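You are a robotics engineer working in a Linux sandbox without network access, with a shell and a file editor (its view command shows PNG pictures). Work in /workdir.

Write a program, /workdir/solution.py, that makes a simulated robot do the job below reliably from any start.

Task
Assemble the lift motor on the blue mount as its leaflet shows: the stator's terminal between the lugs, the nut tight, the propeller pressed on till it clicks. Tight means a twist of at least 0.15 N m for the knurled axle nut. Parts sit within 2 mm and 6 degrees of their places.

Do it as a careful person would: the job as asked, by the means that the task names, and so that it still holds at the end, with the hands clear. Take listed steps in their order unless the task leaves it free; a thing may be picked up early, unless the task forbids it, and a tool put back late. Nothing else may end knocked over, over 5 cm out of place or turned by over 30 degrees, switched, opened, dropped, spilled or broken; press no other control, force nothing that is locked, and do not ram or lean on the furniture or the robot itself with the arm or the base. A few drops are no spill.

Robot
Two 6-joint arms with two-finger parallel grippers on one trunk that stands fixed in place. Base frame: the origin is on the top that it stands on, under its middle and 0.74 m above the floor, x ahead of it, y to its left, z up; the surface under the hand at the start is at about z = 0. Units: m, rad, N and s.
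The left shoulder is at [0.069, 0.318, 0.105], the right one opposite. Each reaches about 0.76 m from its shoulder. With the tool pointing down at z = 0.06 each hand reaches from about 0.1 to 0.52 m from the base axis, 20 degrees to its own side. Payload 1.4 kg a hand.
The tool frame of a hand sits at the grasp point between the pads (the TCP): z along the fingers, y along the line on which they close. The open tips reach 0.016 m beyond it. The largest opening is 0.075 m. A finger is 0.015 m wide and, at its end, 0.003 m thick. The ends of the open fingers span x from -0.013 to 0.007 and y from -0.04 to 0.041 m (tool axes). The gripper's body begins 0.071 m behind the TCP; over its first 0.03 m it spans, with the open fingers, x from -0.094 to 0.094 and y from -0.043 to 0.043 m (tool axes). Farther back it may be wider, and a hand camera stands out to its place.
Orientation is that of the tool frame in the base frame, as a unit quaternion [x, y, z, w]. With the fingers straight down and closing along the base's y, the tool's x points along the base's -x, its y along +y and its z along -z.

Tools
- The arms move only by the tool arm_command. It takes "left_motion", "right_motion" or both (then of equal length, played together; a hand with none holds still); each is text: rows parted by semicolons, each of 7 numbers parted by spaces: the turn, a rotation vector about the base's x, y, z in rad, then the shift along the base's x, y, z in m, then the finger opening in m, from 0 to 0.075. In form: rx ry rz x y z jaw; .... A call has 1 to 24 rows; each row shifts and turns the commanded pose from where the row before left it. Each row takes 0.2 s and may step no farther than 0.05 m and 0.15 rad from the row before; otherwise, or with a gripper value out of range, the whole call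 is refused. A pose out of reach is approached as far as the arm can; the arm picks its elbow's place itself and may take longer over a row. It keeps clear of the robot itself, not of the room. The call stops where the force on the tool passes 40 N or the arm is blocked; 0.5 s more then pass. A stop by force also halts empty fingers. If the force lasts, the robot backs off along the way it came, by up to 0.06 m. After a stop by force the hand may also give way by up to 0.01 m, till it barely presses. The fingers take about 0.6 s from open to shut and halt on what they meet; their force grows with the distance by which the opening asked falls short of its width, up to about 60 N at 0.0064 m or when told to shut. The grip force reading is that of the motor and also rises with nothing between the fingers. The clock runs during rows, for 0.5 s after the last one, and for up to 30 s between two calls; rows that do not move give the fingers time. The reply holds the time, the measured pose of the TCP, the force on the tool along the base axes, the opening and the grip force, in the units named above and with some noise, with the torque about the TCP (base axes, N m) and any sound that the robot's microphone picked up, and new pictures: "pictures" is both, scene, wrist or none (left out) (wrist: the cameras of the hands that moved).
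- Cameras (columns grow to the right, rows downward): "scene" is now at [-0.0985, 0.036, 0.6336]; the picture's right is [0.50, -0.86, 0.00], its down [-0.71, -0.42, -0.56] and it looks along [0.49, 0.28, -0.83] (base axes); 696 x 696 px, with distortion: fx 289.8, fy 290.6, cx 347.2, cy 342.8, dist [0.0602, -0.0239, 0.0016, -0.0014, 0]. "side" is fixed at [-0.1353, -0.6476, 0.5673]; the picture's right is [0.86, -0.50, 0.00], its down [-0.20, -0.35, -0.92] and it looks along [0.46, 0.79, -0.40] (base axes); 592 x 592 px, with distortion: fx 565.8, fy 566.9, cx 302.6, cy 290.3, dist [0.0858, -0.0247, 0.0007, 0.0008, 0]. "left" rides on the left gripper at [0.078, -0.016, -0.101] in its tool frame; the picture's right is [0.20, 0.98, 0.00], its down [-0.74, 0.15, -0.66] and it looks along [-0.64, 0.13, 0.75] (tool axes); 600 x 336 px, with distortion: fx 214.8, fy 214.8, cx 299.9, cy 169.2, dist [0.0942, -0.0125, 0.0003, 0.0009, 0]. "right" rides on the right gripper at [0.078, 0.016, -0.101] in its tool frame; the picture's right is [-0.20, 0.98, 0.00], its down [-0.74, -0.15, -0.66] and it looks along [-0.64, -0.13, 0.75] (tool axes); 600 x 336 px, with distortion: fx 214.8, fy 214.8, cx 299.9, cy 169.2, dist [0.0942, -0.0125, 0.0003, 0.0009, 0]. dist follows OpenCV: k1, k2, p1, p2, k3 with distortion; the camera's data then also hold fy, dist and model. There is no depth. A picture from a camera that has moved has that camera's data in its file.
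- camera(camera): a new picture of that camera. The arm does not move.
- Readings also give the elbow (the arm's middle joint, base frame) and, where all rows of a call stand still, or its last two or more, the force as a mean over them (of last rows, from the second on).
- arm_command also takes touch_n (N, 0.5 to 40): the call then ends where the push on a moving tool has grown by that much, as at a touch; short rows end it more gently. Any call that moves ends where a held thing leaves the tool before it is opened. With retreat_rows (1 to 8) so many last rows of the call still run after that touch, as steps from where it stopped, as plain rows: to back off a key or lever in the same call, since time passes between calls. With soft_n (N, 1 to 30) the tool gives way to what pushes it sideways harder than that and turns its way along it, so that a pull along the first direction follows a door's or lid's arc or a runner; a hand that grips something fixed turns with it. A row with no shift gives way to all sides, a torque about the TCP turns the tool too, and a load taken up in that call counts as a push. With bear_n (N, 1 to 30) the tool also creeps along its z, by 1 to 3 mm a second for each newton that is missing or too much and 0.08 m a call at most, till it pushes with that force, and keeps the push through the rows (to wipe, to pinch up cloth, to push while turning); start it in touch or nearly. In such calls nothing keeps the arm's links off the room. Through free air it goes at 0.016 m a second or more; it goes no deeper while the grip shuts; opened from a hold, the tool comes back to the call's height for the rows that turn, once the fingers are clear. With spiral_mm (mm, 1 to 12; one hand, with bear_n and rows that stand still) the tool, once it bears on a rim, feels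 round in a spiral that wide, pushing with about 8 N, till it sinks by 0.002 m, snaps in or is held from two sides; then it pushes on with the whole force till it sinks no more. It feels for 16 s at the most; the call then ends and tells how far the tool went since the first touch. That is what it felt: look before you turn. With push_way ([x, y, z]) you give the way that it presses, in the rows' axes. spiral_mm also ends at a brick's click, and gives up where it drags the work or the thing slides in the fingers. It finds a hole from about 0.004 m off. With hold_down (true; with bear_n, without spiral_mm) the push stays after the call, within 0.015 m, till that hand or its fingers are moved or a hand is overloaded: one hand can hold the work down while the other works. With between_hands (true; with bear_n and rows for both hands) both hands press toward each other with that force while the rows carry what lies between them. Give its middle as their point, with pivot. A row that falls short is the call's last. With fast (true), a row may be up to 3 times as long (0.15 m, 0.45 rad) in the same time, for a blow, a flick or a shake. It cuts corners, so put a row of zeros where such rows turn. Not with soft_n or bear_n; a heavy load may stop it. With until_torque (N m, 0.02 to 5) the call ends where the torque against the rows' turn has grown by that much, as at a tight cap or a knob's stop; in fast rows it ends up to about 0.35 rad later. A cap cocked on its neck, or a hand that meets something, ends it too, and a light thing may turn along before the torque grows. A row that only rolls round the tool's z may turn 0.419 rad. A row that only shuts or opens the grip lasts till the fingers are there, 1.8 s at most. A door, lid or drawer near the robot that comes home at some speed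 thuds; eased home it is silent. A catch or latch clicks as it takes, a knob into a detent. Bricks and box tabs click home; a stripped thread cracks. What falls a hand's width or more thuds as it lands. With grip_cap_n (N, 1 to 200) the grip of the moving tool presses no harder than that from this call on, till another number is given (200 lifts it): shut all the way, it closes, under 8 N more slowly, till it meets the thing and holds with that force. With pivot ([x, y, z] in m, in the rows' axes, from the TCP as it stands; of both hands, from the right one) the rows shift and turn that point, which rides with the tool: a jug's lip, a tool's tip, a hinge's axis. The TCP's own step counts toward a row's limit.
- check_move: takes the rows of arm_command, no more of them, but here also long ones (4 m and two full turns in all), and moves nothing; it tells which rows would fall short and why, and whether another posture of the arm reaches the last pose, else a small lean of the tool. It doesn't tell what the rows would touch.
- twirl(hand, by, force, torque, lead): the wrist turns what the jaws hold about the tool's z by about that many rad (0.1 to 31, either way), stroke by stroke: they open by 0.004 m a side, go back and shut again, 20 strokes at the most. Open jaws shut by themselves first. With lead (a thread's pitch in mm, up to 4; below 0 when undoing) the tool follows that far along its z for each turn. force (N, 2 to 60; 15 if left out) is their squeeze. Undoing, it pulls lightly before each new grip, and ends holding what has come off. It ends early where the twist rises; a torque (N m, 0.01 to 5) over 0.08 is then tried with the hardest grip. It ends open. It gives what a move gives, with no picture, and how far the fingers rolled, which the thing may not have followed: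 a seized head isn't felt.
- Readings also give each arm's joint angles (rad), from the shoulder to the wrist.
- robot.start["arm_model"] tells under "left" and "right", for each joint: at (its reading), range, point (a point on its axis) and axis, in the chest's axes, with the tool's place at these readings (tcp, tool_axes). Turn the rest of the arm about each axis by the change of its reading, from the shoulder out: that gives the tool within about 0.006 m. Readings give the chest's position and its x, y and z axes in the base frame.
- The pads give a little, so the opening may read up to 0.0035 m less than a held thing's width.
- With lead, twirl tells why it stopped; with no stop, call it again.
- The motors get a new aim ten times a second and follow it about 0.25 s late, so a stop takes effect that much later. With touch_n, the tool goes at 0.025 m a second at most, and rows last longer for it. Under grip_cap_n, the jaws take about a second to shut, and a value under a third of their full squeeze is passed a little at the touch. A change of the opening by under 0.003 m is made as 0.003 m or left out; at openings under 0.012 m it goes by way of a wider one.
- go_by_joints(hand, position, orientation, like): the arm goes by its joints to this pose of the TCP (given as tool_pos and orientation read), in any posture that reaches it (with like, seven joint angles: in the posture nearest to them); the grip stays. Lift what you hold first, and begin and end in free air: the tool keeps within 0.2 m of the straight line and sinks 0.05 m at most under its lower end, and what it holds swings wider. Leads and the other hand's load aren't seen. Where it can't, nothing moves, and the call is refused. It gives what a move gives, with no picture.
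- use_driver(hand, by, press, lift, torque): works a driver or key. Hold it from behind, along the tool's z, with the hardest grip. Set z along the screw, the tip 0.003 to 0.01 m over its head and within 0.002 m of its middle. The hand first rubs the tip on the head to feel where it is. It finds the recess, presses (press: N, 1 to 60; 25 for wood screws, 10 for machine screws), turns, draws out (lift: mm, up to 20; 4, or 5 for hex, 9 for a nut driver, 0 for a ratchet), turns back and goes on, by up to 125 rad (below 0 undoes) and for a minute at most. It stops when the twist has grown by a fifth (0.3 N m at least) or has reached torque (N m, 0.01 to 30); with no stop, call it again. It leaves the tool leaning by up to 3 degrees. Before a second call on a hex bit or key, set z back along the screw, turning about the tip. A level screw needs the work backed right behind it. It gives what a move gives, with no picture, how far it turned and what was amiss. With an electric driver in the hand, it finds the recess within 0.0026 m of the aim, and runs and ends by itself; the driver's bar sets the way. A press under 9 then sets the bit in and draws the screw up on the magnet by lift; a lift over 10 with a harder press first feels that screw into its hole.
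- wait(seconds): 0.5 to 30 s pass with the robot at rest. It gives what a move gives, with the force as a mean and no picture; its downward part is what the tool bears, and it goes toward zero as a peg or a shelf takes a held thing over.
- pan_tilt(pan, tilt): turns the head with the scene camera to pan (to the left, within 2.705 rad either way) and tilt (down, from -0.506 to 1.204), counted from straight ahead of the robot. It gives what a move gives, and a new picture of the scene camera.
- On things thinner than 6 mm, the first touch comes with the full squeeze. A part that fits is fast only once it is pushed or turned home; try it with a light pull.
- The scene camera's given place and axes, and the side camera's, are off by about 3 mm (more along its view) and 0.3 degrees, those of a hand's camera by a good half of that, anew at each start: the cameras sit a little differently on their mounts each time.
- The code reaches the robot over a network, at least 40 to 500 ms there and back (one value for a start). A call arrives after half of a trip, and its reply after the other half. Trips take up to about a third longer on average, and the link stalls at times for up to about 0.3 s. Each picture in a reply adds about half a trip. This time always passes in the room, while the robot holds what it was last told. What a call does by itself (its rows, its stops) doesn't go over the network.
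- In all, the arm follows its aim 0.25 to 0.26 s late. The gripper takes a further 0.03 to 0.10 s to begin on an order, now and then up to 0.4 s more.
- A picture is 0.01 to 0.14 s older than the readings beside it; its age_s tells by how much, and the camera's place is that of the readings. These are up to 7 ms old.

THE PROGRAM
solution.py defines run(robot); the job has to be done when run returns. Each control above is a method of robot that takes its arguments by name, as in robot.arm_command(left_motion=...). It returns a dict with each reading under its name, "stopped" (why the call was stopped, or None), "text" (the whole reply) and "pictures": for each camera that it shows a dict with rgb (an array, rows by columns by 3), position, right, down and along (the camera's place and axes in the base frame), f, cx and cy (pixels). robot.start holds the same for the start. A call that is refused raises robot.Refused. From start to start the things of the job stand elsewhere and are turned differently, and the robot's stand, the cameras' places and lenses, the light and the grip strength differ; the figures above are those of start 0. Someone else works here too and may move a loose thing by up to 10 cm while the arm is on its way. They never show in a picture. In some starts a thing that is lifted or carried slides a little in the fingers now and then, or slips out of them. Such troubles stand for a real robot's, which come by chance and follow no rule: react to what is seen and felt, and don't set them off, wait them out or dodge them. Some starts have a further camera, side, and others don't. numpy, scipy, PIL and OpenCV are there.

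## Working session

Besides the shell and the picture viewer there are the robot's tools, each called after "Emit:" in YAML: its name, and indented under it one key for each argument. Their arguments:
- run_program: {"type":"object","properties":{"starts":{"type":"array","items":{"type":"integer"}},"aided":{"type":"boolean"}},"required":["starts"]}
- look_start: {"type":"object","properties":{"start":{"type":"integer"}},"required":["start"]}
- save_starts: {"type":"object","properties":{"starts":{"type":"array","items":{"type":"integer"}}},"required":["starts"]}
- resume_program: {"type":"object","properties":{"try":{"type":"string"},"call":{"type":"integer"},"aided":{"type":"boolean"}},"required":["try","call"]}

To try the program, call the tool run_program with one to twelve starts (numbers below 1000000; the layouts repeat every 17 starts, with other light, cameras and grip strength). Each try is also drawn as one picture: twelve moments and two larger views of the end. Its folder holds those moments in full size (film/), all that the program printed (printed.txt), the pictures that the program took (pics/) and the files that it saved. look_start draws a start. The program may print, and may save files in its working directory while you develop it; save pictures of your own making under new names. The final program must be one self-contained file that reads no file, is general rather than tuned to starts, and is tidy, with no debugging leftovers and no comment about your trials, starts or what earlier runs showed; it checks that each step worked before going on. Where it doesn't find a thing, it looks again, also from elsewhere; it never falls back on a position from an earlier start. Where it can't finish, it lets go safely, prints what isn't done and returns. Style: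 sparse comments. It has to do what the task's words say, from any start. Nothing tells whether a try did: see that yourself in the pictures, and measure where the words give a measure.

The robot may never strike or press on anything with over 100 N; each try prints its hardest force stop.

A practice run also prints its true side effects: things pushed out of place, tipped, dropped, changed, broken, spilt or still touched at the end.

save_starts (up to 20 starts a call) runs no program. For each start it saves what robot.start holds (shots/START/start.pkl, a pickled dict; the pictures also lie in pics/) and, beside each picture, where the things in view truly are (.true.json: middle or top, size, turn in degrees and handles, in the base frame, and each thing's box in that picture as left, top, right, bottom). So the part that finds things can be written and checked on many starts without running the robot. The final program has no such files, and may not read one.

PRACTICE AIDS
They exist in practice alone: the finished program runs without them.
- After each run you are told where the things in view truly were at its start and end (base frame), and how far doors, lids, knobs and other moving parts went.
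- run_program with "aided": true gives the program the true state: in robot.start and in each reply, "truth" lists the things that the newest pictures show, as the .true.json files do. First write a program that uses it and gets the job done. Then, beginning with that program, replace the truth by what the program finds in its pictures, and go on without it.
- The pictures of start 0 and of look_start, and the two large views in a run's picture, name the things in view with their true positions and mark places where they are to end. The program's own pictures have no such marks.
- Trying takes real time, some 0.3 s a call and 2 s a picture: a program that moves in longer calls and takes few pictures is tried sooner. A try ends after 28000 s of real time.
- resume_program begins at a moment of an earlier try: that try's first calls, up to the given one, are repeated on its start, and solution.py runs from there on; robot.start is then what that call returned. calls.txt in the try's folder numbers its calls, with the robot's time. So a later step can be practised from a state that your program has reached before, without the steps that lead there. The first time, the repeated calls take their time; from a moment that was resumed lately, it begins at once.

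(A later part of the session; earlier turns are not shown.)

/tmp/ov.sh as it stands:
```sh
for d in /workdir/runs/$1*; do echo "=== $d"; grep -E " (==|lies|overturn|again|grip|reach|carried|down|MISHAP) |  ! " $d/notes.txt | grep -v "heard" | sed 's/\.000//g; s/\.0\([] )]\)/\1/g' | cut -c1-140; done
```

Emit:
run_program:
  starts: [70,71,72]
  aided: true

```text
start 70: the program ran to its end; ended at 1231 s after 657 calls; force stops 0; side effects: none; picture: runs/029_start70/film.png
truly, at the start (base frame, m): ball bearing middle [0.206, 0.204, 0.022], turned 62.0 degrees; ball bearing middle [0.259, 0.176, 0.022], turned 62.0 degrees; brass bearing spacer middle [0.181, 0.156, 0.023], turned 62.0 degrees; copper-wound stator middle [0.248, 0.108, 0.019], turned 60.0 degrees; rotor bell middle [0.113, 0.04, 0.014], turned -107.0 degrees; knurled axle nut middle [0.352, 0.089, 0.018], turned -149.0 degrees; spinner propeller middle [0.318, 0.389, 0.02], turned 54.0 degrees; lift motor leaflet middle [0.579, 0.343, 0.133], turned -88.0 degrees; quadcopter hub plate middle [0.325, -0.42, 0.024], turned -90.0 degrees; white motor arm middle [0.38, -0.12, 0.039], turned 90.0 degrees; arm board middle [0.347, -0.12, 0.009], turned -90.0 degrees; top plate middle [0.462, -0.12, 0.023], turned 0.0 degrees; red motor arm middle [0.324, -0.12, 0.039], turned 90.0 degrees; quadcopter leaflet middle [0.596, -0.42, 0.133], turned -90.0 degrees; white motor arm middle [0.268, -0.12, 0.039], turned 90.0 degrees; motor parts board middle [0.265, 0.123, 0.012], turned -118.0 degrees
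truly, at the end (base frame, m): 
calls 657 clock [1230.8] ['   ! 66 arm_command ["left hand out of reach, approached as far as the arm can: row 4 (row', '66 MISHAP something held up the left arm', "127 MISHAP it isn't in sight", "193 MISHAP it isn't in sight", "259 MISHAP it isn't in sight", "324 MISHAP it isn't in sight", '   ! 341 arm_command ["left hand out of reach, approached as far as the arm can: row 5 (ro', "   ! 542 arm_command ['heard: thud']", "   ! 578 arm_command ['heard: thud']", "   ! 612 arm_command ['heard: thud']"]
[('bear', 0, 0, 34), ('bear', 'FAIL'), ('spac', 0, 1, 50), ('spac', 0, 1, 51), ('spac', 0, 1, 59), ('prop', 0, 0, 32), ('prop', 0, 0, 30), ('prop', 0, 0, 36)]

start 71: the program ran to its end; ended at 848 s after 524 calls; force stops 0; side effects: none; picture: runs/029_start71/film.png
truly, at the start (base frame, m): ball bearing middle [0.307, -0.085, 0.022], turned 93.0 degrees; ball bearing middle [0.367, -0.083, 0.022], turned 93.0 degrees; brass bearing spacer middle [0.31, -0.14, 0.023], turned 93.0 degrees; copper-wound stator middle [0.388, -0.159, 0.019], turned -87.0 degrees; rotor bell middle [0.194, -0.111, 0.014], turned -178.0 degrees; knurled axle nut middle [0.486, -0.167, 0.018], turned 93.0 degrees; spinner propeller middle [0.241, 0.139, 0.02], turned -66.0 degrees; red motor arm middle [0.374, -0.37, 0.039], turned 90.0 degrees; white motor arm middle [0.43, -0.37, 0.039], turned 90.0 degrees; white motor arm middle [0.318, -0.37, 0.039], turned 90.0 degrees; arm board middle [0.397, -0.37, 0.009], turned -90.0 degrees; top plate middle [0.512, -0.37, 0.023], turned 0.0 degrees; red motor arm middle [0.262, -0.37, 0.039], turned 90.0 degrees; motor parts board middle [0.399, -0.126, 0.012], turned -87.0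 degrees; lift motor leaflet middle [0.64, 0.013, 0.133], turned -91.0 degrees; quadcopter hub plate middle [0.375, -0.67, 0.024], turned -90.0 degrees
truly, at the end (base frame, m): ball bearing middle [0.342, -0.007, 0.007], turned 165.0 degrees; ball bearing middle [0.363, 0.306, 0.004], turned 11.0 degrees; brass bearing spacer middle [0.268, -0.011, 0.005], turned -137.0 degrees; copper-wound stator middle [0.388, -0.158, 0.019], turned -88.0 degrees; rotor bell middle [0.194, -0.111, 0.014], turned -178.0 degrees; knurled axle nut middle [0.487, -0.167, 0.018], turned 92.0 degrees; spinner propeller middle [0.301, 0.247, 0.02], turned -92.0 degrees; white motor arm middle [0.318, -0.37, 0.039], turned 90.0 degrees; red motor arm middle [0.374, -0.37, 0.039], turned 90.0 degrees; red motor arm middle [0.262, -0.37, 0.039], turned 90.0 degrees; white motor arm middle [0.43, -0.37, 0.039], turned 90.0 degrees; arm board middle [0.397, -0.37, 0.009], turned -90.0 degrees; top plate middle [0.512, -0.37, 0.023], turned 0.0 degrees; quadcopter hub plate middle [0.375, -0.67, 0.024], turned -90.0 degrees; motor parts board middle [0.4, -0.126, 0.012], turned -88.0 degrees; red signal plug middle [-0.088, 0.311, 0.007], turned 0.0 degrees
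calls 524 clock [848.1] ["327 MISHAP it isn't where it was", "341 MISHAP it isn't where it was", "356 MISHAP it isn't where it was", "370 MISHAP it isn't where it was", "   ! 389 arm_command ['heard: thud']", "   ! 413 arm_command ['heard: thud']"]
[('bear', 0, 0, 33), ('bear', 0, 1, 130), ('bear', 0, 0, 47), ('spac', 'FAIL'), ('prop', 0, 0, 20), ('prop', 0, 0, 24), ('prop', 0, 2, 74)]

start 72: the program ran to its end; ended at 734 s after 423 calls; force stops 0; side effects: none; picture: runs/029_start72/film.png
truly, at the start (base frame, m): ball bearing middle [0.259, -0.103, 0.022], turned 95.0 degrees; ball bearing middle [0.318, -0.097, 0.022], turned 95.0 degrees; brass bearing spacer middle [0.264, -0.158, 0.023], turned 95.0 degrees; copper-wound stator middle [0.359, -0.187, 0.019], turned 96.0 degrees; rotor bell middle [0.493, -0.141, 0.019], turned -3.0 degrees; knurled axle nut middle [0.42, -0.163, 0.018], turned 6.0 degrees; spinner propeller middle [0.427, 0.141, 0.02], turned -151.0 degrees; red motor arm middle [0.374, -0.37, 0.039], turned 90.0 degrees; white motor arm middle [0.43, -0.37, 0.039], turned 90.0 degrees; white motor arm middle [0.318, -0.37, 0.039], turned 90.0 degrees; arm board middle [0.397, -0.37, 0.009], turned -90.0 degrees; top plate middle [0.512, -0.37, 0.023], turned 0.0 degrees; red motor arm middle [0.262, -0.37, 0.039], turned 90.0 degrees; motor parts board middle [0.352, -0.139, 0.012], turned -85.0 degrees; lift motor leaflet middle [0.64, 0.038, 0.133], turned -90.0 degrees; quadcopter hub plate middle [0.375, -0.67, 0.024], turned -90.0 degrees
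truly, at the end (base frame, m): ball bearing middle [0.259, -0.103, 0.022], turned 95.0 degrees; ball bearing middle [0.368, -0.064, 0.012], turned 164.0 degrees; brass bearing spacer middle [0.222, 0.02, 0.005], turned 172.0 degrees; copper-wound stator middle [0.359, -0.187, 0.019], turned 96.0 degrees; rotor bell middle [0.493, -0.141, 0.019], turned -3.0 degrees; knurled axle nut middle [0.42, -0.163, 0.018], turned 6.0 degrees; spinner propeller middle [0.318, 0.26, 0.02], turned 98.0 degrees; white motor arm middle [0.318, -0.37, 0.039], turned 90.0 degrees; red motor arm middle [0.262, -0.37, 0.039], turned 90.0 degrees; red motor arm middle [0.374, -0.37, 0.039], turned 90.0 degrees; arm board middle [0.397, -0.37, 0.009], turned -90.0 degrees; white motor arm middle [0.43, -0.37, 0.039], turned 90.0 degrees; top plate middle [0.512, -0.37, 0.023], turned 0.0 degrees; motor parts board middle [0.353, -0.139, 0.012], turned -85.0 degrees; quadcopter hub plate middle [0.375, -0.67, 0.024], turned -90.0 degrees; lift motor leaflet middle [0.64, 0.038, 0.133], turned -90.0 degrees
calls 423 clock [733.8] ["264 MISHAP it isn't where it was", "   ! 318 arm_command ['heard: thud']", "   ! 340 arm_command ['heard: thud']", "   ! 362 arm_command ['heard: thud']"]
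[('bear', 0, 0, 35), ('bear', 0, 0, 25), ('bear', 0, 0, 27), ('spac', 0, 1, 53), ('spac', 0, 0, 23), ('spac', 1, 0, 44), ('prop', 0, 0, 18), ('prop', 0, 0, 18), ('prop', 0, 1, 52)]
```

```bash
sh /tmp/ov.sh 029 | grep -vE "grip|again" | awk '{ if ($2=="lies" && $7=="0" ) next; print }' | cut -c1-110
```

```text
=== /workdir/runs/029_start70
10 == bearing 0
30 == bearing 0
47 lies 0.335 [280 192 24] 107.521 -120.858 T(206 205 z18-25 t0 y62)
   ! 66 arm_command ["left hand out of reach, approached as far as the arm can: row 4 (row 4: the arm would me
66 MISHAP something held up the left arm
69 == bearing 0
77 lies 0.797 [240 152 10] 7.448 0 T(242 152 z8-15 t0 y-173)
93 lies 0.423 [199.2 235.1 10] 82.573 67.491 T(242 152 z8-15 t0 y-173)
120 lies 0.320 [540.7 430.7 20] 108.697 172.134 T(242 152 z8-15 t0 y-173)
127 lies 0.436 [209.9 -61.9 20] 30.784 -70.288 T(291 106 z8-15 t0 y76)
127 MISHAP it isn't in sight
127 == bearing 1
145 lies 0.388 [226.5 228.6 26] 97.448 60 T(242 152 z8-15 t0 y-173)
180 lies 0.313 [567.3 424.6 16] 107.098 -138.729 T(291 106 z8-15 t0 y76)
187 lies 0.415 [207 -61.1 22] 30.574 -55.708 T(291 106 z8-15 t0 y76)
193 lies 0.412 [213.4 -128.3 20] 153.694 -162.991 T(291 106 z8-15 t0 y76)
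193 MISHAP it isn't in sight
193 == bearing 2
203 lies 0.797 [240.7 150.6 10] 180 0 T(242 152 z8-15 t0 y-173)
219 lies 0.396 [199.2 234.4 12] 75.103 60 T(242 152 z8-15 t0 y-173)
246 lies 0.302 [559.9 343.9 26] 75.146 47.620 T(291 106 z8-15 t0 y76)
253 lies 0.425 [212 -59.9 20] 42.437 -90.332 T(291 106 z8-15 t0 y76)
259 lies 0.316 [554.4 354.9 20] 99.812 -139.834 T(291 106 z8-15 t0 y76)
259 MISHAP it isn't in sight
259 == bearing 3
276 lies 0.397 [193.5 231.3 2] 104.854 152.380 T(242 152 z8-15 t0 y-173)
289 lies 0.822 [289.3 105.4 12] 180 0 T(291 106 z8-15 t0 y76)
311 lies 0.301 [558.6 344.6 26] 115.503 -145.447 T(291 106 z8-15 t0 y76)
318 lies 0.433 [209.1 -61.1 20] 38.139 -68.442 T(291 106 z8-15 t0 y76)
324 lies 0.318 [550.6 350 26] 75.103 40 T(291 106 z8-15 t0 y76)
324 MISHAP it isn't in sight
325 == spacer 0
   ! 341 arm_command ["left hand out of reach, approached as far as the arm can: row 5 (row 5: the arm would m
345 == spacer 0
353 lies 0.799 [198 124 14] 90 100 T(198 123 z5-24 t90 y15)
354 overturn left 12.220 [197.2 128.8 17.6] -0.500 0.770 [309.4 553.2 16.9] -1.300 -0.440
358 reach [-1.7 0.5 4.8] T(199 123 z5-24 t90 y15) [198 124 14]
365 carried 0.012 T(302 558 z23-39 t159 y-5)
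366 down [-6.1 -1.2 6.6] [2.5 -2.3 9]
401 == spacer 0
409 lies 0.817 [348 520 10] 90 32.552 T(346 524 z-3-16 t90 y122)
410 overturn left 8.990 [344.6 517.9 14.6] -0.090 0.550 [178.7 565.1 16.9] 1.290 -0.440
415 reach [-5.3 -2.3 6.4] T(346 524 z-3-16 t90 y122) [348 520 10]
422 carried 0.012 T(175 568 z18-37 t35 y-150)
423 down [-0.9 -3 11.2] [-4.2 1.6 12.1]
433 lies 0.788 [176.7 561.1 8] 180 0 T(173 566 z0-10 t0 y-152)
458 == spacer 0
472 lies 0.764 [172.6 600 10] 90 160 T(169 604 z-3-16 t90 y73)
473 overturn left 9.182 [170.4 600.8 15.6] 1.570 -0.550 [344.5 516.7 15.1] -1.310 0.660
479 reach [-3.8 -0.6 9.4] T(169 604 z-3-16 t90 y73) [172.6 600 10]
487 carried 0.012 T(347 516 z26-41 t163 y168)
488 down [-2.2 -3.4 6] [-3.4 2.3 13.8]
498 lies 0.797 [346.5 510.7 6] 180 0 T(345 514 z0-10 t180 y166)
526 == propeller 0
544 == propeller 0
552 lies 0.304 [254 482 8] 90 45 
558 lies 0.310 [384 302 8] 130 -140 
580 == propeller 0
588 lies 0.301 [256 482 10] 90 45 
594 lies 0.311 [384 304 8] 130 -140 
614 == propeller 0
622 lies 0.282 [256 480 14] 90 45 
628 lies 0.327 [384 308 8] 130 -140 
=== /workdir/runs/029_start71
19 == bearing 0
39 == bearing 0
47 lies 0.315 [342 -62.1 24] 75.275 95.237 T(307 -85 z18-25 t0 y93)
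53 lies 0.335 [524 -296 6] 113.835 -92.881 T(307 -85 z18-25 t0 y93)
59 lies 0.823 [300 -90 16] 172.552 180 T(307 -85 z18-25 t0 y93)
78 == bearing 0
86 lies 0.674 [338.1 -13.3 2] 180 0 T(342 -7 z-1-15 t159 y165)
94 lies 0.303 [285.6 -66.1 24] 75.275 95.237 T(342 -7 z-1-15 t159 y165)
104 lies 0.456 [541 43.6 16] 123.759 180 T(541 154 z-3-24 t90 y85)
110 lies 0.417 [544.3 33.3 12] 123.759 180 T(541 154 z-3-24 t90 y85)
119 lies 0.493 [174.7 -131.3 12] 180 0 T(342 -7 z-1-15 t159 y165)
135 lies 0.273 [398.7 -137.3 16] 90 72.552 T(342 -7 z-1-15 t159 y165)
153 lies 0.457 [548.9 176.7 8] 116.310 180 T(541 154 z-3-24 t90 y85)
159 lies 0.503 [540.9 148.7 10] 82.573 -7.491 T(541 154 z-3-24 t90 y85)
165 lies 0.493 [540.1 146.7 10] 82.573 -7.491 T(541 154 z-3-24 t90 y85)
166 overturn left 9.114 [535.7 147.3 14.1] 0.180 0.660 [296.1 347.6 16.9] 1.290 -0.440
171 reach [1.8 -0.3 8.7] T(541 154 z-3-24 t90 y85) [540.1 146.7 10]
178 carried 0.020 T(299 348 z38-56 t154 y163)
179 down [-0.9 -2.4 -0.5] [-0.8 0.8 6.2]
189 lies 0.745 [294.3 334.4 0] 10.534 45 T(300 340 z0-7 t180 y168)
214 == bearing 0
222 lies 0.758 [358.1 328 0] 169.466 -135 T(364 334 z0-7 t0 y10)
230 lies 0.394 [344.3 331.5 16] 18.335 0 T(364 334 z0-7 t0 y10)
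240 lies 0.553 [354.1 328 8] 164.599 -145.667 T(364 334 z0-7 t0 y10)
246 lies 0.746 [358.3 329.4 0] 172.552 180 T(364 334 z0-7 t0 y10)
270 == spacer 0
291 == spacer 0
299 lies 0.780 [315.3 -101.3 8] 90 74.897 T(322 -97 z5-24 t90 y156)
300 overturn right 16.598 [314.1 -105.6 12.1] 0.650 0.660 [258.9 -8.7 16.9] 1.300 -0.440
304 reach [-3.7 -4.4 8.5] T(322 -97 z5-24 t90 y156) [315.3 -101.3 8]
311 carried 0.013 T(265 -9 z23-38 t27 y-135)
312 down [-0.8 -2.3 7.7] [-2.2 1.5 9.8]
327 MISHAP it isn't where it was
327 == spacer 1
337 lies 0.765 [264.3 -15.3 0] 172.552 0 T(268 -11 z0-10 t0 y-137)
341 MISHAP it isn't where it was
341 == spacer 2
351 lies 0.753 [264.1 -15.9 0] 167.344 35.805 T(268 -11 z0-10 t0 y-137)
356 MISHAP it isn't where it was
356 == spacer 3
370 MISHAP it isn't where it was
372 == propeller 0
391 == propeller 0
399 lies 0.669 [238 142 10] 10 115 T(240 141 z0-40 t0 y-66)
415 == propeller 0
443 == propeller 0
451 lies 0.744 [212 218 8] 160 -75 T(214 219 z-12-50 t161 y105)
452 overturn left 17.563 [210.6 223.3 31.9] -0.840 -0.330 [415.6 350.4 23.1] -1.610 0.660
457 reach [-5.8 12.9 11.4] T(212 224 z-29-67 t126 y122) [212 218 8]
464 carried 0.036 T(423 332 z3-110 t64 y-108)
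465 down [10.8 -2.4 0.4] [-0.8 0.1 4.2]
475 lies 0.595 [431.6 324.4 14] 40 105 T(435 322 z-9-47 t90 y-170)
481 lies 0.735 [433.6 316.4 14] 90 -75 T(435 322 z-9-47 t90 y-170)
482 overturn left 5.459 [435.4 309.4 19.6] -1.330 -0.550 [294.1 234.5 28.1] -1.320 0.660
487 reach [-1 -0.9 1.2] T(435 324 z-9-47 t90 y-166) [433.6 316.4 14]
494 carried 0.037 T(301 245 z32-88 t21 y-94)
495 down [-0.9 -0.7 -0.7] [0 1.8 8.9]
=== /workdir/runs/029_start72
19 == bearing 0
37 == bearing 0
45 lies 0.857 [350.7 -96.6 6] 7.448 0 T(356 -94 z8-15 t180 y124)
78 == bearing 0
86 lies 0.865 [365.3 -98.6 6] 7.448 0 T(371 -97 z8-15 t180 y107)
109 == bearing 0
117 lies 0.864 [366.7 -89.3 6] 7.448 0 T(372 -88 z8-15 t180 y164)
145 == spacer 0
163 == spacer 0
171 lies 0.792 [276 -188 6] 90 112.552 T(282 -185 z5-24 t90 y21)
172 overturn right 9.979 [274.3 -183.9 10.1] -1.670 0.660 [198.7 13.1 16.9] 1.300 -0.440
178 reach [-1.6 2.5 5.5] T(282 -185 z5-24 t90 y21) [276 -188 6]
186 carried 0.012 T(204 18 z26-42 t158 y-64)
187 down [1.2 -1 4.6] [-2.6 0.3 7.4]
199 lies 0.744 [203.4 18.9 2] 10.534 135 T(205 15 z0-10 t180 y-62)
222 == spacer 0
230 lies 0.747 [182 24.6 2] 9.173 130.367 T(183 20 z0-10 t0 y154)
251 == spacer 0
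264 MISHAP it isn't where it was
264 == spacer 1
274 lies 0.775 [195.4 15.9 4] 165.103 -90 T(197 12 z0-10 t0 y171)
304 == propeller 0
320 == propeller 0
328 lies 0.658 [426 140 14] 10 -150 T(429 141 z0-40 t0 y-151)
342 == propeller 0
364 == propeller 0
372 lies 0.386 [550 116 24] 90 5 T(519 179 z-7-45 t90 y96)
378 lies 0.695 [520 176 18] 70 -175 T(519 179 z-7-45 t90 y96)
379 overturn left 1.646 [510.9 175.2 23.8] 0.360 0.660 [322.3 257.1 29.4] -1.290 -0.660
384 reach [-0.4 1.1 0.1] T(520 180 z-1-39 t90 y-86) [520 176 18]
391 carried 0.037 T(324 257 z23-82 t17 y99)
392 down [-1.8 4.2 6] [0.1 -0.3 6.9]
```

```bash
cd /workdir; ls dev; wc -l dev/p*.py; ls runs | tail -20
```

```text
ba.py
base0.py
base1.py
collect.py
dbg.py
e1.py
e10.py
e11.py
e12.py
e13.py
e14.py
e15.py
e2.py
e3.py
e4.py
e5.py
e6.py
e7.py
e8.py
e9.py
ed.py
final.sh
kin.py
lib.py
lies.py
mk.sh
mont.py
p1_core.py
p2_arm.py
p3_vis.py
p4_cal.py
p5_part.py
p6_spot.py
p6b_fall.py
p7_plan.py
p8_job.py
plot.py
rv.py
start8_0.pkl
summ.py
vis0.py
x6.py
  178 dev/p1_core.py
  222 dev/p2_arm.py
  150 dev/p3_vis.py
   29 dev/p4_cal.py
  171 dev/p5_part.py
  103 dev/p6_spot.py
  129 dev/p6b_fall.py
  167 dev/p7_plan.py
  714 dev/p8_job.py
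   13 dev/plot.py
 1876 total
025_start52
026_start53
026_start54
027_start55
027_start56
027_start57
027_start58
027_start59
027_start60
027_start61
027_start62
027_start63
027_start64
027_start65
027_start66
028_start68
028_start69
029_start70
029_start71
029_start72
```

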